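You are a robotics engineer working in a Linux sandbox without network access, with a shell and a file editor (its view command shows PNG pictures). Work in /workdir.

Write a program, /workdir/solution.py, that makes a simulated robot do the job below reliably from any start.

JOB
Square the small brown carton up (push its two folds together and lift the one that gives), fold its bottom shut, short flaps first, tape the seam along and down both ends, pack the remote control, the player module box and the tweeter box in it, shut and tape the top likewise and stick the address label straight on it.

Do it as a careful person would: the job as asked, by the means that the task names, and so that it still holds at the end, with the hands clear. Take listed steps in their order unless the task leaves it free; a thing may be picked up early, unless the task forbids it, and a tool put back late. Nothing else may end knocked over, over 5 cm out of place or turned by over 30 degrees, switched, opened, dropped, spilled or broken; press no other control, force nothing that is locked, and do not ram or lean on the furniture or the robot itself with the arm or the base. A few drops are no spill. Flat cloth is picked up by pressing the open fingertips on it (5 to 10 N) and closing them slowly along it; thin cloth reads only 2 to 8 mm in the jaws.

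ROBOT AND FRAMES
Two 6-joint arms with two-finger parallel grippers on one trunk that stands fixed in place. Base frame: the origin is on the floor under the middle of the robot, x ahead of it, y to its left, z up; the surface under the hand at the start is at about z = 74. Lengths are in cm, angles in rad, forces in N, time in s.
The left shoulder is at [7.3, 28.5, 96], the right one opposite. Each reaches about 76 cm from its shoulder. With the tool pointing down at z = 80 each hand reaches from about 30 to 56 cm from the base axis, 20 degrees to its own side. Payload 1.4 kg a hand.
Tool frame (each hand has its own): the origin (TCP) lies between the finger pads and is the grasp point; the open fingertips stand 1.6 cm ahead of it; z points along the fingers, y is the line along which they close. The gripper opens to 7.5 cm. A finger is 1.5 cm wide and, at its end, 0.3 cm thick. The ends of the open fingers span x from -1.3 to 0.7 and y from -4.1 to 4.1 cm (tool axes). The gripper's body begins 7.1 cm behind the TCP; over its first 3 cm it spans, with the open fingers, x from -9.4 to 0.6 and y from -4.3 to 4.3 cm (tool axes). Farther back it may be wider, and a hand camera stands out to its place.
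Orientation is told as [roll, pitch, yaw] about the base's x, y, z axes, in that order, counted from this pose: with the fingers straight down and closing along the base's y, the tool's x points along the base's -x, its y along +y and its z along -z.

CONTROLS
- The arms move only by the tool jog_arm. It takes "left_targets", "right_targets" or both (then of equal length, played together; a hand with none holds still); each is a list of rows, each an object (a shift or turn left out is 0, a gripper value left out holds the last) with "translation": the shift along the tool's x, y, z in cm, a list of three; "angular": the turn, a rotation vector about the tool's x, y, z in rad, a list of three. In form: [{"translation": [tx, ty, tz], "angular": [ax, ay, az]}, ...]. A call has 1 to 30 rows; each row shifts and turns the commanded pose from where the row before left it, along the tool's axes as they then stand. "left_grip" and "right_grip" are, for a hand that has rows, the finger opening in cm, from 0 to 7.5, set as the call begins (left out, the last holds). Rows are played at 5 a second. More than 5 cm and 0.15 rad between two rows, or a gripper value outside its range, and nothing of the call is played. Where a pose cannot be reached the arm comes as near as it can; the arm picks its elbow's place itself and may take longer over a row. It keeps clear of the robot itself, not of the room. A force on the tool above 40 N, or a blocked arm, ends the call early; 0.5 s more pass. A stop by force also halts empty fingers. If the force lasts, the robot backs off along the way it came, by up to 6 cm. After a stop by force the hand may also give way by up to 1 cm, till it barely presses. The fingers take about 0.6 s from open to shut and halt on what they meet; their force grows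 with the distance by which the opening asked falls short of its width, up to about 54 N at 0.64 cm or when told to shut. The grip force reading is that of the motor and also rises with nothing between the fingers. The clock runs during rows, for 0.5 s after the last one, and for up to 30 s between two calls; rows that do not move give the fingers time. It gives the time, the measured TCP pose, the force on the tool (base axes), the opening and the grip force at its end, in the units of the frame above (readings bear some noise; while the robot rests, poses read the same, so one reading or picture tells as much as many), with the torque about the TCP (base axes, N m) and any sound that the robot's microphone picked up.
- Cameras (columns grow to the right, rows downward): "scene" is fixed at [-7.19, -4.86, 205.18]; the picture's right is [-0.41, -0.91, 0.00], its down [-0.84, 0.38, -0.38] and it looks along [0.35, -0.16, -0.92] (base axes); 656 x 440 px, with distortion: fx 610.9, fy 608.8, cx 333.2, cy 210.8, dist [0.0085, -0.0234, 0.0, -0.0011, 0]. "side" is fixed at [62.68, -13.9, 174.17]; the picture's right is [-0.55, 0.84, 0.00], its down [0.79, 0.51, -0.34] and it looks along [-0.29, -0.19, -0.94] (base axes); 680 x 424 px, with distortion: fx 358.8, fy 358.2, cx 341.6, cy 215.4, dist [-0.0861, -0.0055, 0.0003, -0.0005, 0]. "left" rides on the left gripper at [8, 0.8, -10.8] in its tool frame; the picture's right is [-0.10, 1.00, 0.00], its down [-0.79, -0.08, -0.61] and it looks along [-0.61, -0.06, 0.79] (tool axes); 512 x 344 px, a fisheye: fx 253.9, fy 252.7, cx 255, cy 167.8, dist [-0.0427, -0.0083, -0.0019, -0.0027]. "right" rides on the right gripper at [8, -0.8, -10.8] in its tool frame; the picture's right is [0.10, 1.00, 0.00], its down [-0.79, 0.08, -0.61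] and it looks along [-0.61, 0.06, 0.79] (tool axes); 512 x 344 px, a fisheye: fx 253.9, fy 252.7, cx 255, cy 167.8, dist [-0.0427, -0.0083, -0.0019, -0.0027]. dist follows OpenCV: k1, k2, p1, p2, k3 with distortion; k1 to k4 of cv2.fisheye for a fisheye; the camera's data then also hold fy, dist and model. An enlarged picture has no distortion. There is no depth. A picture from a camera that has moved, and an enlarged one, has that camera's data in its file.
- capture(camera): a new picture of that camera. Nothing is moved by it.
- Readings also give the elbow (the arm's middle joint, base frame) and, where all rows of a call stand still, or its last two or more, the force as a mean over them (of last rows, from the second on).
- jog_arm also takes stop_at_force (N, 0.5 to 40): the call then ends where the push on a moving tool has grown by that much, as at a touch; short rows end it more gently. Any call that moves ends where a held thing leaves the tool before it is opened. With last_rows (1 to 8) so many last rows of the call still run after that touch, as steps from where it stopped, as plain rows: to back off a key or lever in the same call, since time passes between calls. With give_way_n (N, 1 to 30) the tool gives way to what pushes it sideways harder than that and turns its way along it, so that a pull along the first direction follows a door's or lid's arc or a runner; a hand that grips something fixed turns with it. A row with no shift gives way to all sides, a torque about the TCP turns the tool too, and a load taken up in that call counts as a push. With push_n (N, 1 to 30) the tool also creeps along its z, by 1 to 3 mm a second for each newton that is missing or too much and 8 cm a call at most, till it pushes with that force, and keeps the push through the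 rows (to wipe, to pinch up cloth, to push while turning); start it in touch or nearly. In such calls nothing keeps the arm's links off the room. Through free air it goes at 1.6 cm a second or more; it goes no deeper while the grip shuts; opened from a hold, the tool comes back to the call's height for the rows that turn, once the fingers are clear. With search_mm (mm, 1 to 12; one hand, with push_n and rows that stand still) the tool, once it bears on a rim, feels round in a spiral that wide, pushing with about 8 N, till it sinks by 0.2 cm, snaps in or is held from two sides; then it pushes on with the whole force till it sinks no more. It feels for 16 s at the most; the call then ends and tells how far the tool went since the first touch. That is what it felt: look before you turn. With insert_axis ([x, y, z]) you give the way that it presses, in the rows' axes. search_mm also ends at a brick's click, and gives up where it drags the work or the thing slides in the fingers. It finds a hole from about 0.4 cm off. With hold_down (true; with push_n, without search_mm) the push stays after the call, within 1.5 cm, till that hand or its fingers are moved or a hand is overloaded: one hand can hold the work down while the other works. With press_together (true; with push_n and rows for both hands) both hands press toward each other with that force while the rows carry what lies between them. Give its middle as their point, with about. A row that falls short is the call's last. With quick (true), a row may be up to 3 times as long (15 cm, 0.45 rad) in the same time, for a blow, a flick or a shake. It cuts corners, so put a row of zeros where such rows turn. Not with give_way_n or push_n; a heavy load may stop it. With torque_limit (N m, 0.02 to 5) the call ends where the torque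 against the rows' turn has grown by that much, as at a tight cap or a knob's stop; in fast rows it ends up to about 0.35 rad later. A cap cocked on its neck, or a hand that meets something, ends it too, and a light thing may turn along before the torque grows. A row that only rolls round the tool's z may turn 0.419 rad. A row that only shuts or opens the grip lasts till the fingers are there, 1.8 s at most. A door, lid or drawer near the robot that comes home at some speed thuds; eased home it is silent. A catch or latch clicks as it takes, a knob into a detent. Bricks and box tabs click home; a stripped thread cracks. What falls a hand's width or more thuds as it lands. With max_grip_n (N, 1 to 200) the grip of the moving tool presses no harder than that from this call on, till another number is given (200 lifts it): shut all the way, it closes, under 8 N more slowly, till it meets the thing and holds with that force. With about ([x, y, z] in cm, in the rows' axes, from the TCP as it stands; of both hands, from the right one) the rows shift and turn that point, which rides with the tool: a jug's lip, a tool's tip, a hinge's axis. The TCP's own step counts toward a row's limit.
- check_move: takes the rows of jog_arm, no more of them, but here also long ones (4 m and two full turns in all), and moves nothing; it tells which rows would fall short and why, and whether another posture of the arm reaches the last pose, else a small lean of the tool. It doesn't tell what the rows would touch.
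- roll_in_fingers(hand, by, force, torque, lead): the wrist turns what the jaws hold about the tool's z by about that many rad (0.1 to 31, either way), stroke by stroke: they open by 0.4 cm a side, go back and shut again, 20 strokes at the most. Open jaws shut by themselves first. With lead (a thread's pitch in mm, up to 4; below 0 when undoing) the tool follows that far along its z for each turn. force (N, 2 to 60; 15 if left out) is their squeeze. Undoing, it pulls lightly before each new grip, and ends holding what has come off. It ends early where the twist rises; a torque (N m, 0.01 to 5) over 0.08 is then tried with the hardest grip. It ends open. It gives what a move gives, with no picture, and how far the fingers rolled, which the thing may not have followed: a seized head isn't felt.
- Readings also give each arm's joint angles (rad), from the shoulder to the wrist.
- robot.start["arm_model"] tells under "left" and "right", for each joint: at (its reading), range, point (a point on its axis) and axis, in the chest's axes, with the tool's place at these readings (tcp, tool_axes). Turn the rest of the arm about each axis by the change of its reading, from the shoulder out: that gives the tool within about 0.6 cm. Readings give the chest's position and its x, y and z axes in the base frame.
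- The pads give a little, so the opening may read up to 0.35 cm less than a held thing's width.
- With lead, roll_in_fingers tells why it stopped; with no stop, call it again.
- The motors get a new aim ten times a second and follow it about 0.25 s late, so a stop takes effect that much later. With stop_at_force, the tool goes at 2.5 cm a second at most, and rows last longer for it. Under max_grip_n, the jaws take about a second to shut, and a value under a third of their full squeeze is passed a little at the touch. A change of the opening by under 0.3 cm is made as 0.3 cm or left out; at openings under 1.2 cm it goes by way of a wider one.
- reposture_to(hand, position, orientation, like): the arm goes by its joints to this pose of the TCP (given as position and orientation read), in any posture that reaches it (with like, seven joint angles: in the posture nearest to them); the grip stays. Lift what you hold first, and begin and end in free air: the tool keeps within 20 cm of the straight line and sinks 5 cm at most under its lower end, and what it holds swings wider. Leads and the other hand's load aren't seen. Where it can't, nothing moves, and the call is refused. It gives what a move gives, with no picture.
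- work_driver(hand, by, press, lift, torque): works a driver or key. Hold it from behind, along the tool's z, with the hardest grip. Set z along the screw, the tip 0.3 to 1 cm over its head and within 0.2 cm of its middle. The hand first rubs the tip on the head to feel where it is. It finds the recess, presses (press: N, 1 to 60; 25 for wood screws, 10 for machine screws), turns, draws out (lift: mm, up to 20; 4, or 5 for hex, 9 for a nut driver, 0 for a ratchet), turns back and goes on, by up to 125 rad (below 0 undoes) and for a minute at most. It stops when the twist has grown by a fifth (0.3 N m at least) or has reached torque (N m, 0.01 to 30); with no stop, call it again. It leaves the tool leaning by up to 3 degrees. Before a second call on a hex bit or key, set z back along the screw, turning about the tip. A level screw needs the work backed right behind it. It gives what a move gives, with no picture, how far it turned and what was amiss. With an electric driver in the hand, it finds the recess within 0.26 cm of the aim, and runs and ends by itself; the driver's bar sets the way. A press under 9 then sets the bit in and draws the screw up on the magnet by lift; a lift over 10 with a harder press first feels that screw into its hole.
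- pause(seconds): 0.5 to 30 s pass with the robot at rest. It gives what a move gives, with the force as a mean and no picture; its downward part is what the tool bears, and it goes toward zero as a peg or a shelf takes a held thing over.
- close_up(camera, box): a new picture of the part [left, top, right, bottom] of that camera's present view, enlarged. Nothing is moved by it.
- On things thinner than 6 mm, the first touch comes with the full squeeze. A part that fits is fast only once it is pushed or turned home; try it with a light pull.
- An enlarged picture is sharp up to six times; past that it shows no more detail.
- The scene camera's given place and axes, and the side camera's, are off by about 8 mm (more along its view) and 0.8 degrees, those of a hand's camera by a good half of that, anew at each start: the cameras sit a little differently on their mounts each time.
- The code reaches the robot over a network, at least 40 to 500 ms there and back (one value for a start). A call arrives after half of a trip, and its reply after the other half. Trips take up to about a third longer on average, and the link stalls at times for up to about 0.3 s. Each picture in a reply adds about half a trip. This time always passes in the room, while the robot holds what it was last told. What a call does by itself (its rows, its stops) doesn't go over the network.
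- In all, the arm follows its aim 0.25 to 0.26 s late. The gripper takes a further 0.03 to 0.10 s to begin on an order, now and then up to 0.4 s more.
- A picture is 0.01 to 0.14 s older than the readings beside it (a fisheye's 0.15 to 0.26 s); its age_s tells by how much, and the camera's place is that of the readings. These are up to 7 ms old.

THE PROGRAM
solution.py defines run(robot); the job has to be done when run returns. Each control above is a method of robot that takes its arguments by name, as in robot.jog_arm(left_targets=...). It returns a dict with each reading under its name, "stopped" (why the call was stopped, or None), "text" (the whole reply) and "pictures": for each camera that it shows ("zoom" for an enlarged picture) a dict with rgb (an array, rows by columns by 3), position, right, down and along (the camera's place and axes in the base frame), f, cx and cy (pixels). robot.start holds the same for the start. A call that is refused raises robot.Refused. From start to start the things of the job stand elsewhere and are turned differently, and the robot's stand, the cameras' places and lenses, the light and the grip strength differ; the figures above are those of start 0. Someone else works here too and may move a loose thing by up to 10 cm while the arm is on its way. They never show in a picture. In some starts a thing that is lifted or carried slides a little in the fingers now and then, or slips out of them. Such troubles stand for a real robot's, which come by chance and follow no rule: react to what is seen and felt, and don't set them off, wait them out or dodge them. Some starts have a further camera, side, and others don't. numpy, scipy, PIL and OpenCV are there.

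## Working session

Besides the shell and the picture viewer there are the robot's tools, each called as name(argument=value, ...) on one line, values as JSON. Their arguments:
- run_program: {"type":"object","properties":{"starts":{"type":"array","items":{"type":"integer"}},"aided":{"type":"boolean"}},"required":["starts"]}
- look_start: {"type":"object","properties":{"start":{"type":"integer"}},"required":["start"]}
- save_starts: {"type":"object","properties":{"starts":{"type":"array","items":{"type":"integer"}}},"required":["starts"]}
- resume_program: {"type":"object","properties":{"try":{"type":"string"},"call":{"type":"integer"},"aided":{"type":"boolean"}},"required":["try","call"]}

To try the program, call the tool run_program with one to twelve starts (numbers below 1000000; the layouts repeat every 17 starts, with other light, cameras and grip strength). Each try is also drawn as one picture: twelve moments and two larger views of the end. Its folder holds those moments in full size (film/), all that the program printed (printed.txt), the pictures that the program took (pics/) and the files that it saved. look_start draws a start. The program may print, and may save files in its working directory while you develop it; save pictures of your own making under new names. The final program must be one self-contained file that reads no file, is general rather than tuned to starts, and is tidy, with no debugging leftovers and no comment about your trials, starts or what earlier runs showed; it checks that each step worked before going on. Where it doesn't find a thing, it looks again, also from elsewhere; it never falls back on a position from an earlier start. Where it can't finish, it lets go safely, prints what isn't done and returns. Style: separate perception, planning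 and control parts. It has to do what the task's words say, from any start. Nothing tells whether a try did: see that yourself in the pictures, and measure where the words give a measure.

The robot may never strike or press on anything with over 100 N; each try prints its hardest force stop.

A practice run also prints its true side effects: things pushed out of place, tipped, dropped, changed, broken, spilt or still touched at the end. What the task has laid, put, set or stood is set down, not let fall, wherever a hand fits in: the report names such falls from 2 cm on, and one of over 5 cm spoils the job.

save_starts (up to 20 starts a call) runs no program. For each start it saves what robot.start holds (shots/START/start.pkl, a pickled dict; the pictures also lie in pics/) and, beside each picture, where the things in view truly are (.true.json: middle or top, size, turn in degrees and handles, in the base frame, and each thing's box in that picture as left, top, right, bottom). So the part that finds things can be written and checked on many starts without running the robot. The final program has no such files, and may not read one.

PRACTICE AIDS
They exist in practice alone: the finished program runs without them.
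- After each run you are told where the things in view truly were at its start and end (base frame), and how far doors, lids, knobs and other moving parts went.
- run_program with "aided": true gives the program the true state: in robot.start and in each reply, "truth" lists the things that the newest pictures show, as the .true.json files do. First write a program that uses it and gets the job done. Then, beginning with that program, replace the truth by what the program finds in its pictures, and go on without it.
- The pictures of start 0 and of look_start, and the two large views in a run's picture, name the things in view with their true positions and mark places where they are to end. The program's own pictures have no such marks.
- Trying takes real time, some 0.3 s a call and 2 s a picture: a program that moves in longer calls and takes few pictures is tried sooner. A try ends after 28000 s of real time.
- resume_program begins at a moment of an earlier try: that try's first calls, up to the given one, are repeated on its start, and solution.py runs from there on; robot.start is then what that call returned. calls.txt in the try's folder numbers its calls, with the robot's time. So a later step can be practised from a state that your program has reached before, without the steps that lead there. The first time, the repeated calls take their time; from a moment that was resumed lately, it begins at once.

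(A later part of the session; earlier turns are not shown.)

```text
truly, at the start (base frame, cm): small brown carton middle [37.8, -23.3, 74.2], turned -136.0 degrees; remote control middle [40.1, -1.9, 74.9], turned 40.0 degrees; small brown carton inside top [34.9, -20.3, 81.3], turned -136.0 degrees; player module box middle [53.9, 10.1, 75.4], turned 80.0 degrees; tweeter box middle [48.0, 0.9, 75.8], turned 153.0 degrees; address label middle [60.7, -3.6, 81.5], turned -117.0 degrees; small brown carton left top flap middle [45.5, -26.9, 74.8], turned to 0.0 degrees (shut 90.0, open 0.0); small brown carton front top flap middle [43.6, -29.3, 74.2], turned to 0.0 degrees (shut 90.0, open 0.0); small brown carton left wall middle [39.9, -21.2, 74.8], turned to 2.0 degrees (shut 90.0, open 0.0); carton leaflet middle [51.7, -44.9, 87.3], turned -139.0 degrees; small brown carton back top flap middle [33.6, -39.1, 75.1], turned to 0.0 degrees (shut 90.0, open 0.0); small brown carton back wall middle [27.8, -33.1, 75.1], turned to 178.0 degrees (shut 90.0, open 0.0); small brown carton left bottom flap middle [34.4, -15.5, 74.8], turned to 0.0 degrees (shut 90.0, open 0.0); small brown carton front bottom flap middle [31.9, -17.3, 74.2], turned to 0.0 degrees (shut 90.0, open 0.0); small brown carton back bottom flap middle [21.9, -27.1, 75.1], turned to 0.0 degrees (shut 90.0, open 0.0); small brown carton right bottom flap middle [20.0, -29.5, 74.4], turned to -0.0 degrees (shut 90.0, open 0.0)
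truly, at the end (base frame, cm): small brown carton middle [45.0, -14.1, 79.0], turned -92.0 degrees; address label middle [34.6, -13.5, 84.0], turned 179.0 degrees; small brown carton back top flap middle [34.2, -13.8, 83.8], turned to 90.3 degrees (shut 90.0, open 0.0); small brown carton right top flap middle [37.6, -20.5, 83.4], turned to 90.0 degrees (shut 90.0, open 0.0); small brown carton front top flap middle [41.5, -14.0, 83.8], turned to 90.3 degrees (shut 90.0, open 0.0); small brown carton back wall middle [30.7, -13.7, 79.0], turned to 90.2 degrees (shut 90.0, open 0.0); small brown carton left top flap middle [38.1, -7.3, 83.4], turned to 90.0 degrees (shut 90.0, open 0.0); small brown carton right wall middle [37.5, -24.1, 79.0], turned to 89.8 degrees (shut 90.0, open 0.0); small brown carton back bottom flap middle [34.2, -13.8, 74.2], turned to 90.0 degrees (shut 90.0, open 0.0); small brown carton left wall middle [38.2, -3.7, 79.0], turned to 89.8 degrees (shut 90.0, open 0.0); carton leaflet middle [51.7, -44.9, 87.3], turned -139.0 degrees
truly, parts that move: small brown carton left top flap turns from 90 (shut) to 0 (open) degrees: 0 at the start, -0.9 to 116.4 on the way, 90 at the end; small brown carton front top flap turns from 90 (shut) to 0 (open) degrees: 0 at the start, -0.8 to 90.4 on the way, 90.3 at the end; small brown carton left wall turns from 90 (shut) to 0 (open) degrees: 2 at the start, 2 to 135 on the way, 89.8 at the end; small brown carton back top flap turns from 90 (shut) to 0 (open) degrees: 0 at the start, -12.5 to 90.3 on the way, 90.3 at the end; small brown carton back wall turns from 90 (shut) to 0 (open) degrees: 178 at the start, 45 to 178 on the way, 90.2 at the end; small brown carton left bottom flap turns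 from 90 (shut) to 0 (open) degrees: 0 at the start, 0 to 122.8 on the way, 89.7 at the end; small brown carton front bottom flap turns from 90 (shut) to 0 (open) degrees: 0 at the start, -0.7 to 90.4 on the way, 90 at the end; small brown carton back bottom flap turns from 90 (shut) to 0 (open) degrees: 0 at the start, -11 to 90.3 on the way, 90 at the end

start 19: the program ran to its end; ended at 1500 s after 1023 calls; force stops 0; side effects: none; picture: runs/072_start19/film.png
truly, at the start (base frame, cm): small brown carton middle [25.4, 3.5, 74.2], turned -82.0 degrees; remote control middle [48.9, 15.4, 74.9], turned 88.0 degrees; small brown carton inside top [21.2, 2.8, 81.3], turned -82.0 degrees; player module box middle [38.6, 40.5, 75.4], turned 109.0 degrees; tweeter box middle [31.4, 21.9, 75.8], turned 38.0 degrees; address label middle [48.4, 37.5, 81.5], turned -86.0 degrees; small brown carton left wall middle [25.0, 6.4, 74.8], turned to 2.0 degrees (shut 90.0, open 0.0); small brown carton left top flap middle [32.9, 7.6, 74.8], turned to 0.0 degrees (shut 90.0, open 0.0); small brown carton front top flap middle [33.7, 4.7, 74.2], turned to 0.0 degrees (shut 90.0, open 0.0); small brown carton left bottom flap middle [17.1, 5.3, 74.8], turned to 0.0 degrees (shut 90.0, open 0.0); small brown carton front bottom flap middle [17.1, 2.2, 74.2], turned to 0.0 degrees (shut 90.0, open 0.0); small brown carton back wall middle [27.4, -10.4, 75.1], turned to 178.0 degrees (shut 90.0, open 0.0); small brown carton back top flap middle [35.7, -9.2, 75.1], turned to 0.0 degrees (shut 90.0, open 0.0); small brown carton back bottom flap middle [19.2, -11.6, 75.1], turned to 0.0 degrees (shut 90.0, open 0.0); small brown carton right wall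 middle [27.9, -13.4, 74.4], turned to 2.0 degrees (shut 90.0, open 0.0); small brown carton right top flap middle [35.8, -12.2, 74.4], turned to -0.0 degrees (shut 90.0, open 0.0)
truly, at the end (base frame, cm): small brown carton middle [47.3, -13.8, 79.0], turned -91.0 degrees; address label middle [37.0, -13.4, 84.0], turned 179.0 degrees; small brown carton back top flap middle [36.5, -13.7, 83.8], turned to 90.3 degrees (shut 90.0, open 0.0); small brown carton right top flap middle [40.1, -20.4, 83.4], turned to 90.0 degrees (shut 90.0, open 0.0); small brown carton front top flap middle [43.8, -13.8, 83.8], turned to 90.3 degrees (shut 90.0, open 0.0); small brown carton back wall middle [33.0, -13.7, 79.0], turned to 90.0 degrees (shut 90.0, open 0.0); small brown carton left top flap middle [40.2, -7.1, 83.4], turned to 90.0 degrees (shut 90.0, open 0.0); small brown carton right wall middle [40.0, -23.9, 79.0], turned to 90.0 degrees (shut 90.0, open 0.0); small brown carton left wall middle [40.2, -3.6, 79.0], turned to 90.0 degrees (shut 90.0, open 0.0); red tape gun middle [25.2, -49.3, 76.9], turned 30.0 degrees; carton leaflet middle [68.9, -9.2, 87.3], turned -97.0 degrees
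truly, parts that move: small brown carton left wall turns from 90 (shut) to 0 (open) degrees: 2 at the start, 2 to 135 on the way, 90 at the end; small brown carton left top flap turns from 90 (shut) to 0 (open) degrees: 0 at the start, 0 to 112.8 on the way, 90 at the end; small brown carton front top flap turns from 90 (shut) to 0 (open) degrees: 0 at the start, -1.2 to 90.3 on the way, 90.3 at the end; small brown carton left bottom flap turns from 90 (shut) to 0 (open) degrees: 0 at the start, 0 to 121.9 on the way, 89.7 at the end; small brown carton front bottom flap turns from 90 (shut) to 0 (open) degrees: 0 at the start, -0.4 to 90.4 on the way, 90 at the end; small brown carton back wall turns from 90 (shut) to 0 (open) degrees: 178 at the start, 45 to 178 on the way, 90 at the end; small brown carton back top flap turns from 90 (shut) to 0 (open) degrees: 0 at the start, -13.3 to 90.4 on the way, 90.3 at the end; small brown carton back bottom flap turns from 90 (shut) to 0 (open) degrees: 0 at the start, -11.6 to 90.3 on the way, 90 at the end

start 20: the program ran to its end; ended at 961 s after 654 calls; force stops 0; side effects: none; picture: runs/072_start20/film.png
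truly, at the start (base frame, cm): remote control middle [50.2, -2.2, 74.9], turned 154.0 degrees; small brown carton inside top [28.0, -27.2, 81.3], turned -128.0 degrees; player module box middle [51.5, -24.2, 75.4], turned -39.0 degrees; tweeter box middle [37.8, -10.9, 75.8], turned -35.0 degrees; address label middle [62.4, -16.9, 81.5], turned -120.0 degrees; small brown carton back top flap middle [29.4, -45.9, 75.1], turned to 0.0 degrees (shut 90.0, open 0.0); small brown carton back wall middle [22.8, -40.8, 75.1], turned to 178.0 degrees (shut 90.0, open 0.0); small brown carton front top flap middle [37.9, -34.8, 74.2], turned to 0.0 degrees (shut 90.0, open 0.0); small brown carton left top flap middle [39.5, -32.2, 74.8], turned to 0.0 degrees (shut 90.0, open 0.0); small brown carton left wall middle [33.1, -27.3, 74.8], turned to 2.0 degrees (shut 90.0, open 0.0); small brown carton back bottom flap middle [16.1, -35.7, 75.1], turned to 0.0 degrees (shut 90.0, open 0.0); small brown carton front bottom flap middle [24.6, -24.6, 74.2], turned to 0.0 degrees (shut 90.0, open 0.0); small brown carton left bottom flap middle [26.8, -22.5, 74.8], turned to 0.0 degrees (shut 90.0, open 0.0); carton leaflet middle [55.5, -58.3, 87.3], turned -134.0 degrees; red tape gun middle [12.0, -69.8, 76.9], turned -50.0 degrees; label feeder middle [65.2, -18.5, 77.7], turned -120.0 degrees
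truly, at the end (base frame, cm): small brown carton middle [34.7, -14.9, 79.0], turned 85.0 degrees; remote control middle [18.4, -24.8, 74.9], turned 4.0 degrees; small brown carton inside top [41.8, -15.5, 74.8], turned 85.0 degrees; player module box middle [62.8, -29.9, 75.4], turned -31.0 degrees; tweeter box middle [44.5, 6.3, 75.8], turned 59.0 degrees; address label middle [62.4, -16.9, 81.5], turned -120.0 degrees; small brown carton front top flap middle [34.7, -14.9, 87.4], turned to 0.4 degrees (shut 90.0, open 0.0); small brown carton left top flap middle [41.0, -25.6, 87.0], turned to 0.0 degrees (shut 90.0, open 0.0); small brown carton left wall middle [41.0, -25.6, 79.0], turned to 89.5 degrees (shut 90.0, open 0.0); small brown carton back top flap middle [49.0, -16.0, 87.4], turned to 0.4 degrees (shut 90.0, open 0.0); small brown carton right top flap middle [42.7, -5.3, 87.0], turned to -0.0 degrees (shut 90.0, open 0.0); small brown carton left bottom flap middle [41.3, -22.0, 74.6], turned to 89.9 degrees (shut 90.0, open 0.0); small brown carton front bottom flap middle [38.2, -15.2, 74.2], turned to 90.3 degrees (shut 90.0, open 0.0); small brown carton back wall middle [49.0, -16.0, 79.0], turned to 90.5 degrees (shut 90.0, open 0.0); small brown carton right wall middle [42.7, -5.3, 79.0], turned to 89.5 degrees (shut 90.0, open 0.0); small brown carton back bottom flap middle [45.4, -15.7, 74.2], turned to 90.3 degrees (shut 90.0, open 0.0)
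truly, parts that move: small brown carton back top flap turns from 90 (shut) to 0 (open) degrees: 0 at the start, -11.3 to 3.2 on the way, 0.4 at the end; small brown carton back wall turns from 90 (shut) to 0 (open) degrees: 178 at the start, 45 to 178 on the way, 90.5 at the end; small brown carton front top flap turns from 90 (shut) to 0 (open) degrees: 0 at the start, -0.1 to 4.7 on the way, 0.4 at the end; small brown carton left top flap turns from 90 (shut) to 0 (open) degrees: 0 at the start, 0 to 0 on the way, 0 at the end; small brown carton left wall turns from 90 (shut) to 0 (open) degrees: 2 at the start, 2 to 135 on the way, 89.5 at the end; small brown carton back bottom flap turns from 90 (shut) to 0 (open) degrees: 0 at the start, -11.2 to 90.4 on the way, 90.3 at the end; small brown carton front bottom flap turns from 90 (shut) to 0 (open) degrees: 0 at the start, -0.9 to 90.4 on the way, 90.3 at the end; small brown carton left bottom flap turns from 90 (shut) to 0 (open) degrees: 0 at the start, 0 to 130.8 on the way, 89.9 at the end

start 24: the program ran to its end; ended at 226 s after 151 calls; force stops 0; side effects: none; picture: runs/072_start24/film.png
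truly, at the start (base frame, cm): small brown carton middle [23.8, -21.7, 74.2], turned -123.0 degrees; remote control middle [48.5, -17.2, 74.9], turned -143.0 degrees; small brown carton inside top [20.3, -19.4, 81.3], turned -123.0 degrees; player module box middle [49.4, 7.7, 75.4], turned -43.0 degrees; tweeter box middle [33.3, -6.3, 75.8], turned 35.0 degrees; address label middle [52.7, -6.1, 81.5], turned -136.0 degrees; small brown carton left top flap middle [32.2, -23.6, 74.8], turned to 0.0 degrees (shut 90.0, open 0.0); small brown carton front top flap middle [30.9, -26.3, 74.2], turned to 0.0 degrees (shut 90.0, open 0.0); carton leaflet middle [50.6, -45.7, 87.3], turned -127.0 degrees; small brown carton back top flap middle [23.2, -38.0, 75.1], turned to 0.0 degrees (shut 90.0, open 0.0); small brown carton left wall middle [25.5, -19.2, 74.8], turned to 2.0 degrees (shut 90.0, open 0.0); small brown carton left bottom flap middle [18.8, -14.9, 74.8], turned to 0.0 degrees (shut 90.0, open 0.0); small brown carton back wall middle [16.2, -33.5, 75.1], turned to 178.0 degrees (shut 90.0, open 0.0); small brown carton front bottom flap middle [16.8, -17.2, 74.2], turned to 0.0 degrees (shut 90.0, open 0.0); label feeder middle [55.0, -8.5, 77.7], turned -136.0 degrees; small brown carton back bottom flap middle [9.2, -28.9, 75.1], turned to 0.0 degrees (shut 90.0, open 0.0)
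truly, at the end (base frame, cm): small brown carton middle [31.1, -7.7, 74.2], turned -103.0 degrees; remote control middle [24.0, -52.7, 74.9], turned 149.0 degrees; small brown carton inside top [27.0, -6.8, 81.3], turned -103.0 degrees; player module box middle [49.4, 7.7, 75.4], turned -43.0 degrees; tweeter box middle [41.5, 15.3, 75.8], turned 148.0 degrees; address label middle [52.7, -6.1, 81.5], turned -136.0 degrees; small brown carton right top flap middle [35.1, -26.1, 74.6], turned to 0.1 degrees (shut 90.0, open 0.0); small brown carton right wall middle [27.3, -24.3, 74.6], turned to 3.3 degrees (shut 90.0, open 0.0); small brown carton back top flap middle [36.2, -23.2, 75.4], turned to 0.4 degrees (shut 90.0, open 0.0); small brown carton back wall middle [28.0, -21.3, 75.4], turned to 176.7 degrees (shut 90.0, open 0.0); carton leaflet middle [50.6, -45.7, 87.3], turned -127.0 degrees; small brown carton right bottom flap middle [19.5, -22.5, 74.6], turned to 0.2 degrees (shut 90.0, open 0.0); small brown carton back bottom flap middle [19.8, -19.5, 75.4], turned to 0.3 degrees (shut 90.0, open 0.0); small brown carton left wall middle [31.7, -4.8, 75.0], turned to 3.3 degrees (shut 90.0, open 0.0); small brown carton left bottom flap middle [23.9, -3.0, 75.0], turned to -0.9 degrees (shut 90.0, open 0.0); small brown carton left top flap middle [39.5, -6.5, 75.0], turned to -0.0 degrees (shut 90.0, open 0.0)
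truly, parts that move: small brown carton left top flap turns from 90 (shut) to 0 (open) degrees: 0 at the start, 0 to 0 on the way, -0 at the end; small brown carton front top flap turns from 90 (shut) to 0 (open) degrees: 0 at the start, 0 to 0.5 on the way, 0.5 at the end; small brown carton back top flap turns from 90 (shut) to 0 (open) degrees: 0 at the start, 0 to 0.5 on the way, 0.4 at the end; small brown carton left wall turns from 90 (shut) to 0 (open) degrees: 2 at the start, 2 to 11.8 on the way, 3.3 at the end; small brown carton left bottom flap turns from 90 (shut) to 0 (open) degrees: 0 at the start, -0.9 to 0 on the way, -0.9 at the end; small brown carton back wall turns from 90 (shut) to 0 (open) degrees: 178 at the start, 168.2 to 178 on the way, 176.7 at the end; small brown carton front bottom flap turns from 90 (shut) to 0 (open) degrees: 0 at the start, 0 to 0.7 on the way, 0.7 at the end; small brown carton back bottom flap turns from 90 (shut) to 0 (open) degrees: 0 at the start, 0 to 0.3 on the way, 0.3 at the end

start 26: the program ran to its end; ended at 1229 s after 984 calls; force stops 0; side effects: none; picture: runs/072_start26/film.png
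truly, at the start (base frame, cm): small brown carton middle [28.5, 2.3, 74.2], turned -72.0 degrees; remote control middle [39.7, 21.7, 74.9], turned -40.0 degrees; small brown carton inside top [24.5, 1.0, 81.3], turned -72.0 degrees; player module box middle [23.8, 25.6, 75.4], turned 112.0 degrees; tweeter box middle [32.1, 33.9, 75.8], turned -91.0 degrees; address label middle [44.6, 37.2, 81.5], turned -62.0 degrees; small brown carton left wall middle [27.6, 5.2, 74.8], turned to 2.0 degrees (shut 90.0, open 0.0); small brown carton left bottom flap middle [20.0, 2.7, 74.8], turned to 0.0 degrees (shut 90.0, open 0.0); small brown carton front bottom flap middle [20.5, -0.3, 74.2], turned to 0.0 degrees (shut 90.0, open 0.0); small brown carton left top flap middle [35.2, 7.7, 74.8], turned to 0.0 degrees (shut 90.0, open 0.0); small brown carton front top flap middle [36.5, 4.9, 74.2], turned to 0.0 degrees (shut 90.0, open 0.0); small brown carton back wall middle [32.9, -11.0, 75.1], turned to 178.0 degrees (shut 90.0, open 0.0); small brown carton back bottom flap middle [24.9, -13.6, 75.1], turned to 0.0 degrees (shut 90.0, open 0.0); small brown carton back top flap middle [40.9, -8.3, 75.1], turned to 0.0 degrees (shut 90.0, open 0.0); small brown carton right wall middle [33.9, -13.8, 74.4], turned to 2.0 degrees (shut 90.0, open 0.0); small brown carton right bottom flap middle [26.3, -16.3, 74.4], turned to -0.0 degrees (shut 90.0, open 0.0)
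truly, at the end (base frame, cm): small brown carton middle [47.2, -15.9, 79.0], turned -91.0 degrees; address label middle [36.6, -15.2, 84.0], turned 180.0 degrees; small brown carton back top flap middle [36.4, -15.7, 83.8], turned to 90.3 degrees (shut 90.0, open 0.0); small brown carton right top flap middle [39.8, -22.3, 83.4], turned to 90.0 degrees (shut 90.0, open 0.0); small brown carton front top flap middle [43.6, -15.8, 83.8], turned to 90.3 degrees (shut 90.0, open 0.0); small brown carton back wall middle [32.8, -15.6, 79.0], turned to 90.5 degrees (shut 90.0, open 0.0); small brown carton left top flap middle [40.2, -9.1, 83.4], turned to 90.0 degrees (shut 90.0, open 0.0); small brown carton right wall middle [39.8, -25.9, 79.0], turned to 89.5 degrees (shut 90.0, open 0.0); small brown carton left wall middle [40.3, -5.6, 79.0], turned to 89.5 degrees (shut 90.0, open 0.0); small brown carton right bottom flap middle [39.8, -22.3, 74.5], turned to 89.7 degrees (shut 90.0, open 0.0); red tape gun middle [39.7, -47.4, 76.9], turned 31.0 degrees; carton leaflet middle [66.4, -3.6, 87.3], turned -80.0 degrees; label feeder middle [47.5, 38.8, 77.7], turned -62.0 degrees
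truly, parts that move: small brown carton left wall turns from 90 (shut) to 0 (open) degrees: 2 at the start, 2 to 135 on the way, 89.5 at the end; small brown carton left bottom flap turns from 90 (shut) to 0 (open) degrees: 0 at the start, 0 to 126.6 on the way, 89.7 at the end; small brown carton front bottom flap turns from 90 (shut) to 0 (open) degrees: 0 at the start, -0.4 to 90.4 on the way, 90 at the end; small brown carton left top flap turns from 90 (shut) to 0 (open) degrees: 0 at the start, 0 to 114.5 on the way, 90 at the end; small brown carton front top flap turns from 90 (shut) to 0 (open) degrees: 0 at the start, -0.1 to 90.3 on the way, 90.3 at the end; small brown carton back wall turns from 90 (shut) to 0 (open) degrees: 178 at the start, 45 to 178 on the way, 90.5 at the end; small brown carton back bottom flap turns from 90 (shut) to 0 (open) degrees: 0 at the start, -11.6 to 90.4 on the way, 90 at the end; small brown carton back top flap turns from 90 (shut) to 0 (open) degrees: 0 at the start, -12.6 to 90.4 on the way, 90.3 at the end

start 30: the program ran to its end; ended at 1538 s after 1177 calls; force stops 0; side effects: none; picture: runs/072_start30/film.png
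truly, at the start (base frame, cm): remote control middle [49.3, -3.3, 74.9], turned 35.0 degrees; small brown carton inside top [38.9, -20.3, 81.3], turned -116.0 degrees; player module box middle [54.9, 6.9, 75.4], turned 176.0 degrees; tweeter box middle [67.2, 10.1, 75.8], turned -76.0 degrees; address label middle [70.3, -0.8, 81.5], turned -118.0 degrees; small brown carton back bottom flap middle [29.1, -31.1, 75.1], turned to 0.0 degrees (shut 90.0, open 0.0); small brown carton back wall middle [36.6, -34.7, 75.1], turned to 178.0 degrees (shut 90.0, open 0.0); small brown carton front bottom flap middle [35.2, -18.5, 74.2], turned to 0.0 degrees (shut 90.0, open 0.0); small brown carton left bottom flap middle [36.8, -15.9, 74.8], turned to 0.0 degrees (shut 90.0, open 0.0); small brown carton left wall middle [44.0, -19.4, 74.8], turned to 2.0 degrees (shut 90.0, open 0.0); small brown carton back top flap middle [44.2, -38.4, 75.1], turned to 0.0 degrees (shut 90.0, open 0.0); small brown carton front top flap middle [50.3, -25.8, 74.2], turned to 0.0 degrees (shut 90.0, open 0.0); small brown carton left top flap middle [51.2, -22.9, 74.8], turned to 0.0 degrees (shut 90.0, open 0.0); red tape gun middle [17.7, -51.4, 76.9], turned -17.0 degrees; carton leaflet middle [52.1, -55.2, 87.3], turned -125.0 degrees
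truly, at the end (base frame, cm): small brown carton middle [47.1, -18.3, 79.0], turned -95.0 degrees; address label middle [70.3, -0.8, 81.5], turned -118.0 degrees; small brown carton left wall middle [40.8, -7.6, 79.0], turned to 89.6 degrees (shut 90.0, open 0.0); small brown carton left top flap middle [40.5, -11.2, 83.4], turned to 90.0 degrees (shut 90.0, open 0.0); label feeder middle [73.2, -2.3, 77.7], turned -118.0 degrees; small brown carton right wall middle [39.0, -27.9, 79.0], turned to 89.6 degrees (shut 90.0, open 0.0); red tape gun middle [42.2, -57.0, 76.9], turned 62.0 degrees; small brown carton right top flap middle [39.3, -24.3, 83.4], turned to 90.0 degrees (shut 90.0, open 0.0); small brown carton front top flap middle [43.5, -18.0, 83.8], turned to 90.3 degrees (shut 90.0, open 0.0); small brown carton back top flap middle [36.3, -17.5, 83.8], turned to 90.3 degrees (shut 90.0, open 0.0); small brown carton back wall middle [32.7, -17.2, 79.0], turned to 90.4 degrees (shut 90.0, open 0.0); rubber seal middle [-7.3, -74.7, 74.4], turned -129.0 degrees; filter board middle [-13.6, -69.0, 75.0], turned -129.0 degrees; cone driver middle [-0.4, -80.4, 75.8], turned -129.0 degrees
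truly, parts that move: small brown carton back bottom flap turns from 90 (shut) to 0 (open) degrees: 0 at the start, -12.2 to 90.4 on the way, 90 at the end; small brown carton back wall turns from 90 (shut) to 0 (open) degrees: 178 at the start, 45 to 178 on the way, 90.4 at the end; small brown carton front bottom flap turns from 90 (shut) to 0 (open) degrees: 0 at the start, -0.2 to 90.4 on the way, 90 at the end; small brown carton left bottom flap turns from 90 (shut) to 0 (open) degrees: 0 at the start, 0 to 127.9 on the way, 89.7 at the end; small brown carton left wall turns from 90 (shut) to 0 (open) degrees: 2 at the start, 2 to 135 on the way, 89.6 at the end; small brown carton back top flap turns from 90 (shut) to 0 (open) degrees: 0 at the start, -12.4 to 90.4 on the way, 90.3 at the end; small brown carton front top flap turns from 90 (shut) to 0 (open) degrees: 0 at the start, -1.4 to 90.3 on the way, 90.3 at the end; small brown carton left top flap turns from 90 (shut) to 0 (open) degrees: 0 at the start, 0 to 118.8 on the way, 90 at the end

start 34: the program ran to its end; ended at 1448 s after 1089 calls; force stops 0; side effects: none; picture: runs/072_start34/film.png
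truly, at the start (base frame, cm): small brown carton middle [29.0, -20.1, 74.2], turned -108.0 degrees; remote control middle [52.7, -26.6, 74.9], turned 166.0 degrees; small brown carton inside top [25.0, -18.8, 81.3], turned -108.0 degrees; player module box middle [52.0, -10.0, 75.4], turned 14.0 degrees; tweeter box middle [40.9, -7.2, 75.8], turned -176.0 degrees; address label middle [69.0, -8.2, 81.5], turned -141.0 degrees; small brown carton back top flap middle [32.6, -36.0, 75.1], turned to 0.0 degrees (shut 90.0, open 0.0); small brown carton left bottom flap middle [22.3, -14.7, 74.8], turned to 0.0 degrees (shut 90.0, open 0.0); small brown carton left wall middle [29.9, -17.2, 74.8], turned to 2.0 degrees (shut 90.0, open 0.0); small brown carton back wall middle [24.6, -33.4, 75.1], turned to 178.0 degrees (shut 90.0, open 0.0); small brown carton front bottom flap middle [21.0, -17.5, 74.2], turned to 0.0 degrees (shut 90.0, open 0.0); small brown carton left top flap middle [37.5, -19.7, 74.8], turned to 0.0 degrees (shut 90.0, open 0.0); small brown carton back bottom flap middle [16.6, -30.7, 75.1], turned to 0.0 degrees (shut 90.0, open 0.0); small brown carton front top flap middle [36.9, -22.7, 74.2], turned to 0.0 degrees (shut 90.0, open 0.0); red tape gun middle [14.3, -51.4, 76.9], turned -26.0 degrees; carton leaflet middle [56.1, -52.1, 87.3], turned -128.0 degrees
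truly, at the end (base frame, cm): small brown carton middle [46.9, -16.9, 79.0], turned -95.0 degrees; address label middle [42.6, -16.4, 84.0], turned 176.0 degrees; small brown carton back top flap middle [36.1, -15.9, 83.8], turned to 90.3 degrees (shut 90.0, open 0.0); small brown carton right top flap middle [39.1, -22.8, 83.4], turned to 90.0 degrees (shut 90.0, open 0.0); small brown carton front top flap middle [43.3, -16.6, 83.8], turned to 90.3 degrees (shut 90.0, open 0.0); small brown carton back wall middle [32.5, -15.6, 79.0], turned to 90.2 degrees (shut 90.0, open 0.0); small brown carton left top flap middle [40.3, -9.7, 83.4], turned to 90.0 degrees (shut 90.0, open 0.0); small brown carton right wall middle [38.7, -26.4, 79.0], turned to 89.8 degrees (shut 90.0, open 0.0); small brown carton left wall middle [40.6, -6.1, 79.0], turned to 89.8 degrees (shut 90.0, open 0.0); red tape gun middle [14.8, -54.1, 76.9], turned -12.0 degrees
truly, parts that move: small brown carton back top flap turns from 90 (shut) to 0 (open) degrees: 0 at the start, -11 to 90.4 on the way, 90.3 at the end; small brown carton left bottom flap turns from 90 (shut) to 0 (open) degrees: 0 at the start, 0 to 126.1 on the way, 89.7 at the end; small brown carton left wall turns from 90 (shut) to 0 (open) degrees: 2 at the start, 2 to 135 on the way, 89.8 at the end; small brown carton back wall turns from 90 (shut) to 0 (open) degrees: 178 at the start, 45 to 178 on the way, 90.2 at the end; small brown carton front bottom flap turns from 90 (shut) to 0 (open) degrees: 0 at the start, -0.3 to 90.3 on the way, 90 at the end; small brown carton left top flap turns from 90 (shut) to 0 (open) degrees: 0 at the start, 0 to 114.2 on the way, 90 at the end; small brown carton back bottom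 flap turns from 90 (shut) to 0 (open) degrees: 0 at the start, -11.3 to 90.3 on the way, 90 at the end; small brown carton front top flap turns from 90 (shut) to 0 (open) degrees: 0 at the start, -1.8 to 90.3 on the way, 90.3 at the end

start 48: the program ran to its end; ended at 1375 s after 1011 calls; force stops 0; side effects: none; picture: runs/072_start48/film.png
truly, at the start (base frame, cm): remote control middle [44.6, -6.1, 74.9], turned 78.0 degrees; small brown carton inside top [34.0, -22.9, 81.3], turned -165.0 degrees; player module box middle [53.2, 7.0, 75.4], turned 43.0 degrees; tweeter box middle [56.1, -20.3, 75.8], turned 43.0 degrees; address label middle [67.5, -22.4, 81.5], turned -108.0 degrees; small brown carton back wall middle [21.6, -30.6, 75.1], turned to 178.0 degrees (shut 90.0, open 0.0); small brown carton back top flap middle [23.8, -38.7, 75.1], turned to 0.0 degrees (shut 90.0, open 0.0); small brown carton front top flap middle [37.3, -35.0, 74.2], turned to 0.0 degrees (shut 90.0, open 0.0); small brown carton left wall middle [38.0, -26.1, 74.8], turned to 2.0 degrees (shut 90.0, open 0.0); small brown carton left top flap middle [40.1, -33.8, 74.8], turned to 0.0 degrees (shut 90.0, open 0.0); small brown carton back bottom flap middle [19.4, -22.5, 75.1], turned to 0.0 degrees (shut 90.0, open 0.0); small brown carton front bottom flap middle [32.9, -18.8, 74.2], turned to 0.0 degrees (shut 90.0, open 0.0); small brown carton left bottom flap middle [35.9, -18.4, 74.8], turned to 0.0 degrees (shut 90.0, open 0.0); carton leaflet middle [52.1, -55.7, 87.3], turned -130.0 degrees; red tape gun middle [7.1, -57.1, 76.9], turned -50.0 degrees
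truly, at the end (base frame, cm): small brown carton middle [40.6, -17.7, 79.0], turned -92.0 degrees; address label middle [29.9, -17.7, 84.0], turned -4.0 degrees; small brown carton back top flap middle [29.8, -17.4, 83.8], turned to 90.3 degrees (shut 90.0, open 0.0); small brown carton right top flap middle [33.1, -24.1, 83.4], turned to 90.0 degrees (shut 90.0, open 0.0); small brown carton front top flap middle [37.0, -17.6, 83.8], turned to 90.3 degrees (shut 90.0, open 0.0); small brown carton back wall middle [26.2, -17.2, 79.0], turned to 90.4 degrees (shut 90.0, open 0.0); small brown carton left top flap middle [33.7, -10.9, 83.4], turned to 90.0 degrees (shut 90.0, open 0.0); small brown carton right wall middle [33.0, -27.7, 79.0], turned to 89.6 degrees (shut 90.0, open 0.0); small brown carton left wall middle [33.8, -7.3, 79.0], turned to 89.6 degrees (shut 90.0, open 0.0)
truly, parts that move: small brown carton back wall turns from 90 (shut) to 0 (open) degrees: 178 at the start, 45 to 178 on the way, 90.4 at the end; small brown carton back top flap turns from 90 (shut) to 0 (open) degrees: 0 at the start, -11.6 to 90.4 on the way, 90.3 at the end; small brown carton front top flap turns from 90 (shut) to 0 (open) degrees: 0 at the start, -0.6 to 90.4 on the way, 90.3 at the end; small brown carton left wall turns from 90 (shut) to 0 (open) degrees: 2 at the start, 2 to 135 on the way, 89.6 at the end; small brown carton left top flap turns from 90 (shut) to 0 (open) degrees: 0 at the start, 0 to 115.8 on the way, 90 at the end; small brown carton back bottom flap turns from 90 (shut) to 0 (open) degrees: 0 at the start, -10.2 to 90.3 on the way, 90 at the end; small brown carton front bottom flap turns from 90 (shut) to 0 (open) degrees: 0 at the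 start, -0.5 to 90.4 on the way, 90 at the end; small brown carton left bottom flap turns from 90 (shut) to 0 (open) degrees: 0 at the start, 0 to 130.7 on the way, 89.7 at the end

start 22: the program ran to its end; ended at 3223 s after 2145 calls; force stops 0; side effects: none; picture: runs/072_start22/film.png
truly, at the start (base frame, cm): remote control middle [47.7, -1.6, 74.9], turned 30.0 degrees; small brown carton inside top [29.1, -7.1, 81.3], turned -149.0 degrees; player module box middle [47.4, 18.5, 75.4], turned -122.0 degrees; tweeter box middle [51.8, 6.7, 75.8], turned -21.0 degrees; address label middle [66.7, 1.8, 81.5], turned -153.0 degrees; small brown carton left wall middle [33.9, -9.1, 74.8], turned to 2.0 degrees (shut 90.0, open 0.0); small brown carton left top flap middle [38.0, -16.0, 74.8], turned to 0.0 degrees (shut 90.0, open 0.0); small brown carton front top flap middle [35.6, -17.8, 74.2], turned to 0.0 degrees (shut 90.0, open 0.0); small brown carton back wall middle [19.3, -17.9, 75.1], turned to 178.0 degrees (shut 90.0, open 0.0); small brown carton back top flap middle [23.7, -25.1, 75.1], turned to 0.0 degrees (shut 90.0, open 0.0); small brown carton left bottom flap middle [29.7, -2.3, 74.8], turned to 0.0 degrees (shut 90.0, open 0.0); small brown carton front bottom flap middle [27.0, -3.5, 74.2], turned to 0.0 degrees (shut 90.0, open 0.0); small brown carton right top flap middle [20.9, -26.3, 74.4], turned to -0.0 degrees (shut 90.0, open 0.0); small brown carton back bottom flap middle [15.0, -10.7, 75.1], turned to 0.0 degrees (shut 90.0, open 0.0); carton leaflet middle [50.0, -35.8, 87.3], turned -128.0 degrees; label feeder middle [68.2, -1.1, 77.7], turned -153.0 degrees
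truly, at the end (base frame, cm): small brown carton middle [33.1, -7.5, 79.0], turned 104.0 degrees; remote control middle [42.3, -5.1, 75.7], turned 14.0 degrees; small brown carton inside top [40.1, -5.7, 74.8], turned 104.0 degrees; player module box middle [63.5, 19.1, 75.4], turned 125.0 degrees; tweeter box middle [63.0, 10.1, 75.8], turned 36.0 degrees; address label middle [66.7, 1.8, 81.5], turned -153.0 degrees; label feeder middle [68.2, -1.1, 77.7], turned -153.0 degrees; small brown carton back wall middle [46.9, -3.4, 79.0], turned to 92.8 degrees (shut 90.0, open 0.0); small brown carton back top flap middle [46.9, -3.4, 87.4], turned to -0.3 degrees (shut 90.0, open 0.0); small brown carton right wall middle [37.5, 4.5, 79.0], turned to 87.2 degrees (shut 90.0, open 0.0); small brown carton right top flap middle [37.5, 4.5, 87.0], turned to -0.1 degrees (shut 90.0, open 0.0); small brown carton right bottom flap middle [38.5, 1.0, 74.6], turned to 89.9 degrees (shut 90.0, open 0.0); small brown carton left top flap middle [42.4, -15.3, 87.0], turned to 0.2 degrees (shut 90.0, open 0.0); small brown carton front top flap middle [33.2, -7.5, 87.4], turned to 0.9 degrees (shut 90.0, open 0.0); small brown carton back bottom flap middle [43.4, -4.2, 74.2], turned to 90.3 degrees (shut 90.0, open 0.0); small brown carton front bottom flap middle [36.6, -6.6, 74.2], turned to 90.3 degrees (shut 90.0, open 0.0)
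truly, parts that move: small brown carton left wall turns from 90 (shut) to 0 (open) degrees: 2 at the start, 2 to 135 on the way, 87.2 at the end; small brown carton left top flap turns from 90 (shut) to 0 (open) degrees: 0 at the start, 0 to 0.2 on the way, 0.2 at the end; small brown carton front top flap turns from 90 (shut) to 0 (open) degrees: 0 at the start, -2.4 to 2.7 on the way, 0.9 at the end; small brown carton back wall turns from 90 (shut) to 0 (open) degrees: 178 at the start, 45 to 178 on the way, 92.8 at the end; small brown carton back top flap turns from 90 (shut) to 0 (open) degrees: 0 at the start, -12.4 to 2.4 on the way, -0.3 at the end; small brown carton left bottom flap turns from 90 (shut) to 0 (open) degrees: 0 at the start, 0 to 129.9 on the way, 89.9 at the end; small brown carton front bottom flap turns from 90 (shut) to 0 (open) degrees: 0 at the start, 0 to 90.3 on the way, 90.3 at the end; small brown carton right top flap turns from 90 (shut) to 0 (open) degrees: -0 at the start, -0.1 to -0 on the way, -0.1 at the end
```

```bash
cd /workdir; for s in 15 20 24 30; do echo "#### $s"; cut -c1-150 runs/072_start$s/log.txt | egrep -v " (siding|fit |held|done|lineup)" | tail -32; done
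```

```text
#### 15
0 == survey t=0 cpu=1
29 == room t=41 cpu=8
105 displace [1.2 1.2 0] 0.00
120 displace [0.1 1.2 0] 0.00
120 displace [0.6 1.1 0] 0.00
156 == square t=259 cpu=52
158 tight square carto lift -0.66 r:self:lower1@30
165 TEXT stop 6 (left hand): the force on the tool passed its limit at 40 N
166 TEXT stop 9 (left hand): the force on the tool passed its limit at 40 N
166 TROUBLE a move was stopped play:2463 move:2245 _move:2315 _play:2356 _jog:2370 _give_up:2386
176 tight square carto lift -1.04 r:self:pinch4@30
183 TEXT right: row 8 (row 8: meets the robot's body; short by 0.4 cm and 0.017 rad) / stop 8 (left hand): the force on the tool passed its
184 TEXT right: row 10 (row 10: meets the robot's body; short by 0.3 cm and 0.017 rad)
206 == up1 t=343 cpu=56
256 TROUBLE the hands have no room at the carton stand_up:2851 raise_up:2825 approach:2434
288 tight up1 carto slide 0.15 r:obst:ready0@32
300 tight up1 carto slide -0.77 r:obst:ready0@32
312 TROUBLE the hands have no room at the carton stand_up:2851 raise_up:2825 approach:2434
318 tight up1 carto slide -0.12 r:obst:leave10@31
330 tight up1 carto slide 0.12 r:obst:ready0@32
366 TROUBLE the hands have no room at the carton stand_up:2851 raise_up:2825 approach:2434
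422 TROUBLE the hands have no room at the carton stand_up:2851 raise_up:2825 approach:2434
477 TROUBLE the hands have no room at the carton stand_up:2851 raise_up:2825 approach:2434
531 TROUBLE the hands have no room at the carton stand_up:2851 raise_up:2825 approach:2434
531 FAIL RuntimeError dev patience persist:3236
531 == fail t=880 cpu=176
#### 20
0 == survey t=0 cpu=0
29 == room t=46 cpu=8
64 tight room remot leave -0.79 r:obst:set_down3@30
98 displace [0.9 1.1 0] 0.00
98 displace [2.3 0.4 0] 0.00
104 == square t=159 cpu=16
134 == up1 t=207 cpu=19
153 == seal1 t=243 cpu=22
196 judge 0.38 0.38 0.45 [-0.3 0.1 -0.2]
343 == about1 t=549 cpu=64
382 == seal2 t=612 cpu=70
460 == up2 t=740 cpu=78
492 == pack1 t=798 cpu=81
546 see remot L moved7 rest0 [-0.2 -0 1.1]
546 TROUBLE the hands have no room at the remote control pack:3133 pick_up:2671 approach:2434
654 FAIL RuntimeError dev patience persist:3236
654 == fail t=952 cpu=107
#### 24
0 == survey t=0 cpu=1
29 == room t=42 cpu=8
78 displace [1.1 0.5 0] 0.00
93 displace [0.7 0.9 0] 0.00
93 displace [1.7 0.5 0] 0.00
99 == square t=166 cpu=38
115 TROUBLE the hands have no room at the carton square_up:2801 approach:2434
121 TROUBLE the hands have no room at the carton square_up:2801 approach:2434
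127 TROUBLE the hands have no room at the carton square_up:2801 approach:2434
133 TROUBLE the hands have no room at the carton square_up:2801 approach:2434
137 TEXT right: row 1 (row 1: joint 4 at its end (1 is at the shoulder); short by 0.5 cm and 0.0 rad)
139 TROUBLE the hands have no room at the carton square_up:2801 approach:2434
143 TEXT right: row 1 (row 1: joint 4 at its end (1 is at the shoulder); short by 2.0 cm and 0.0 rad)
145 TROUBLE the hands have no room at the carton square_up:2801 approach:2434
149 TEXT right: row 1 (row 1: joint 4 at its end (1 is at the shoulder); short by 2.0 cm and 0.0 rad)
151 TROUBLE the hands have no room at the carton square_up:2801 approach:2434
151 FAIL RuntimeError dev patience persist:3236
151 == fail t=225 cpu=41
#### 30
1044 TROUBLE a move was stopped go_to:2459 travel:2516 follow:2278 _play:2356 _jog:2370 _give_up:2386
1058 see tape L None
1063 see tape L None
1063 see tape L* None
1068 see tape L* None
1073 see tape L* None
1078 see tape L* None
1078 TROUBLE the tape gun is nowhere to be seen seal:3092 ready_gun:3028 look:2571 seek:2578
1087 flaps [51 88 56 84] true [90 90 90 90]
1091 see tape L None
1096 see tape L None
1096 see tape L* None
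1101 see tape L* None
1106 see tape L* None
1111 see tape L* None
1111 TROUBLE the tape gun is nowhere to be seen seal:3092 ready_gun:3028 look:2571 seek:2578
1124 see tape L None
1129 see tape L None
1129 see tape L* None
1134 see tape L* None
1139 see tape L* None
1144 see tape L* None
1144 TROUBLE the tape gun is nowhere to be seen seal:3092 ready_gun:3028 look:2571 seek:2578
1157 see tape L None
1162 see tape L None
1162 see tape L* None
1167 see tape L* None
1172 see tape L* None
1177 see tape L* None
1177 TROUBLE the tape gun is nowhere to be seen seal:3092 ready_gun:3028 look:2571 seek:2578
1177 FAIL RuntimeError dev patience persist:3236
1177 == fail t=1536 cpu=199
```

```bash
cd /workdir && f(){ cut -c1-130 runs/072_start$1/log.txt | egrep -v " (siding|fit |held|done|lineup|displace)" | sed 's/ t=.*//; s/ _play.*//' ; }; echo "## 30"; f 30 | head -32 | tr '\n' ';' ; echo; echo "## 22"; f 22 | head -50 | tr '\n' ';'; echo; for s in 6 8 16 19 26 34 48; do echo "## $s"; f $s | grep -v "==" | tr '\n' ';'; echo; done; grep -c siding runs/072_start22/log.txt
```

```text
## 30
0 == survey;29 == room;64 == square;94 == up1;112 == seal1;295 == about1;334 == seal2;371 TROUBLE a move was stopped play:2463 move:2238 _move:2315;378 see tape rL moved3 rest0 [0.1 -0.1 0.6];455 == up2;488 == pack1;562 == pack2;635 == pack3;713 == seal3;863 == about2;902 == seal4;942 TROUBLE a move was stopped go_to:2459 travel:2516 follow:2278;949 see tape rL moved5 rest0 [-0.2 -0.1 0.3];955 tight seal4 tape slide -0.69 pair/swept;1044 TROUBLE a move was stopped go_to:2459 travel:2516 follow:2278;1058 see tape L None;1063 see tape L None;1063 see tape L* None;1068 see tape L* None;1073 see tape L* None;1078 see tape L* None;1078 TROUBLE the tape gun is nowhere to be seen seal:3092 ready_gun:3028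 look:2571 seek:2578;1087 flaps [51 88 56 84] true [90 90 90 90];1091 see tape L None;1096 see tape L None;1096 see tape L* None;1101 see tape L* None;
## 22
0 == survey;30 see tape * [-0.3 -0.8 -0.6];30 see label * [-0.2 -1.5 -2];30 see remot * [0.2 -1.1 -6.6];30 see playe * [0.2 -1.8 -2.6];30 see tweet * [-0.4 -1.7 30.8];30 == room;32 see tweet r [-0.3 -1.5 26.4];36 see playe [0.2 -1.9 -1.6];43 see tweet r [-0.3 -1.4 23.1];46 see playe L moved3 rest1 [-2.6 -0.5 -1.1];50 see playe [-3 -0.5 -0.6];67 see tweet [-0.2 -1.7 8.1];71 see tweet None;76 see tweet [-0.4 -1.4 2.6];82 see tweet [-0.7 -1.8 3];85 see playe r moved3 [-0.7 -0.4 1];85 see tweet r [-0.6 -1.6 3.5];89 see tweet L rest0 [-0.7 -1.6 3.2];94 see tweet [-0.4 -1.6 3.2];99 see tweet [-0.6 -1.9 2.7];102 see tweet r [-0.5 -1.7 3.6];106 see tweet L rest0 [-0.6 -1.7 -1];111 see tweet [-0.1 -1.8 -1.1];116 see tweet [-0.2 -2 -1.4];130 see remot [-0.1 -1 -0.8];135 see remot [0 -0.8 -1.1];162 == square;164 see playe r [0.2 -1.6 -0.3];178 judge 0.58 [0.3 -1.2 -1];206 judge 0.71 [-0 -0.8 -0.1];206 == up1;208 see tweet r [-0 -1.5 -4.1];224 judge 0.55 [0.6 -0.8 -1.6];224 == seal1;230 judge 0.55 [0.7 -0.7 -1.2];233 see tape [0.5 -0.9 -0.8];248 judge 0.59 [0.4 -0.7 -0.7];344 see tape [0.3 -1.2 -2];349 see tape [0.2 -1 -2];384 judge 0.22 0.53 [0.8 -1.3 -1.3];388 see tape [0.2 -1 -2];401 judge 0.55 [0.7 -0.3 -0.4];438 see tape [0.3 -1.1 -1.9];443 see tape [0.4 -1.1 -0.2];476 judge 0.13 0.59 [0.6 -1.4 -1.1];480 see tape [0.1 -0.9 -2];499 judge 0.64 [-0.1 -1.1 -0.1];516 see tape [0.3 -1.1 -2.1];521 see tape [0.4 -1.1 -1.8];
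## 6
31 tight room remot lift 0.24 r:obst:lower1@9;46 tight room remot leave -0.01 r:self:set_down3@30;407 TEXT stop 2 (right hand): the force on the tool passed its limit at 40 N;511 see remot [0.1 0.8 0.1];
## 8

## 16
112 TEXT stop 5 (right hand): the force on the tool passed its limit at 40 N;167 TEXT stop 5 (right hand): the force on the tool passed its limit at 40 N;525 TROUBLE a move was stopped go_to:2459 travel:2516 follow:2278;532 see remot rL rest0 [-0.4 0.3 0.7];712 TROUBLE a move was stopped play:2463 move:2238 _move:2315;719 see tweet rL rest0 [-0.4 0.1 -9.8];746 see tweet r moved6 [-0.3 0.2 -0.4];750 see tweet L rest0 [-0.3 0.3 0.4];750 tight pack3 tweet lower 0.04 r:reach:ready0@0;
## 19
255 TROUBLE a move was stopped go_to:2459 travel:2516 follow:2278;262 see tape rL moved4 rest0 [-0.1 0.1 1];982 see label [-0.8 0 0.9];
## 26

## 34
495 tight pack1 remot lift 0.25 r:reach:lower1@0;516 see remot L rest0 [0.6 0.1 0];516 tight pack1 remot lift -0.05 r:obst:ready0@30;559 TROUBLE the hands have no room at the carton pack:3135 approach:2434;592 see remot moved10 [-0.1 -0.1 -2.2];
## 48
463 judge 0.42 0.40 0.69 [-0.2 -0.1 0.6];
6
```

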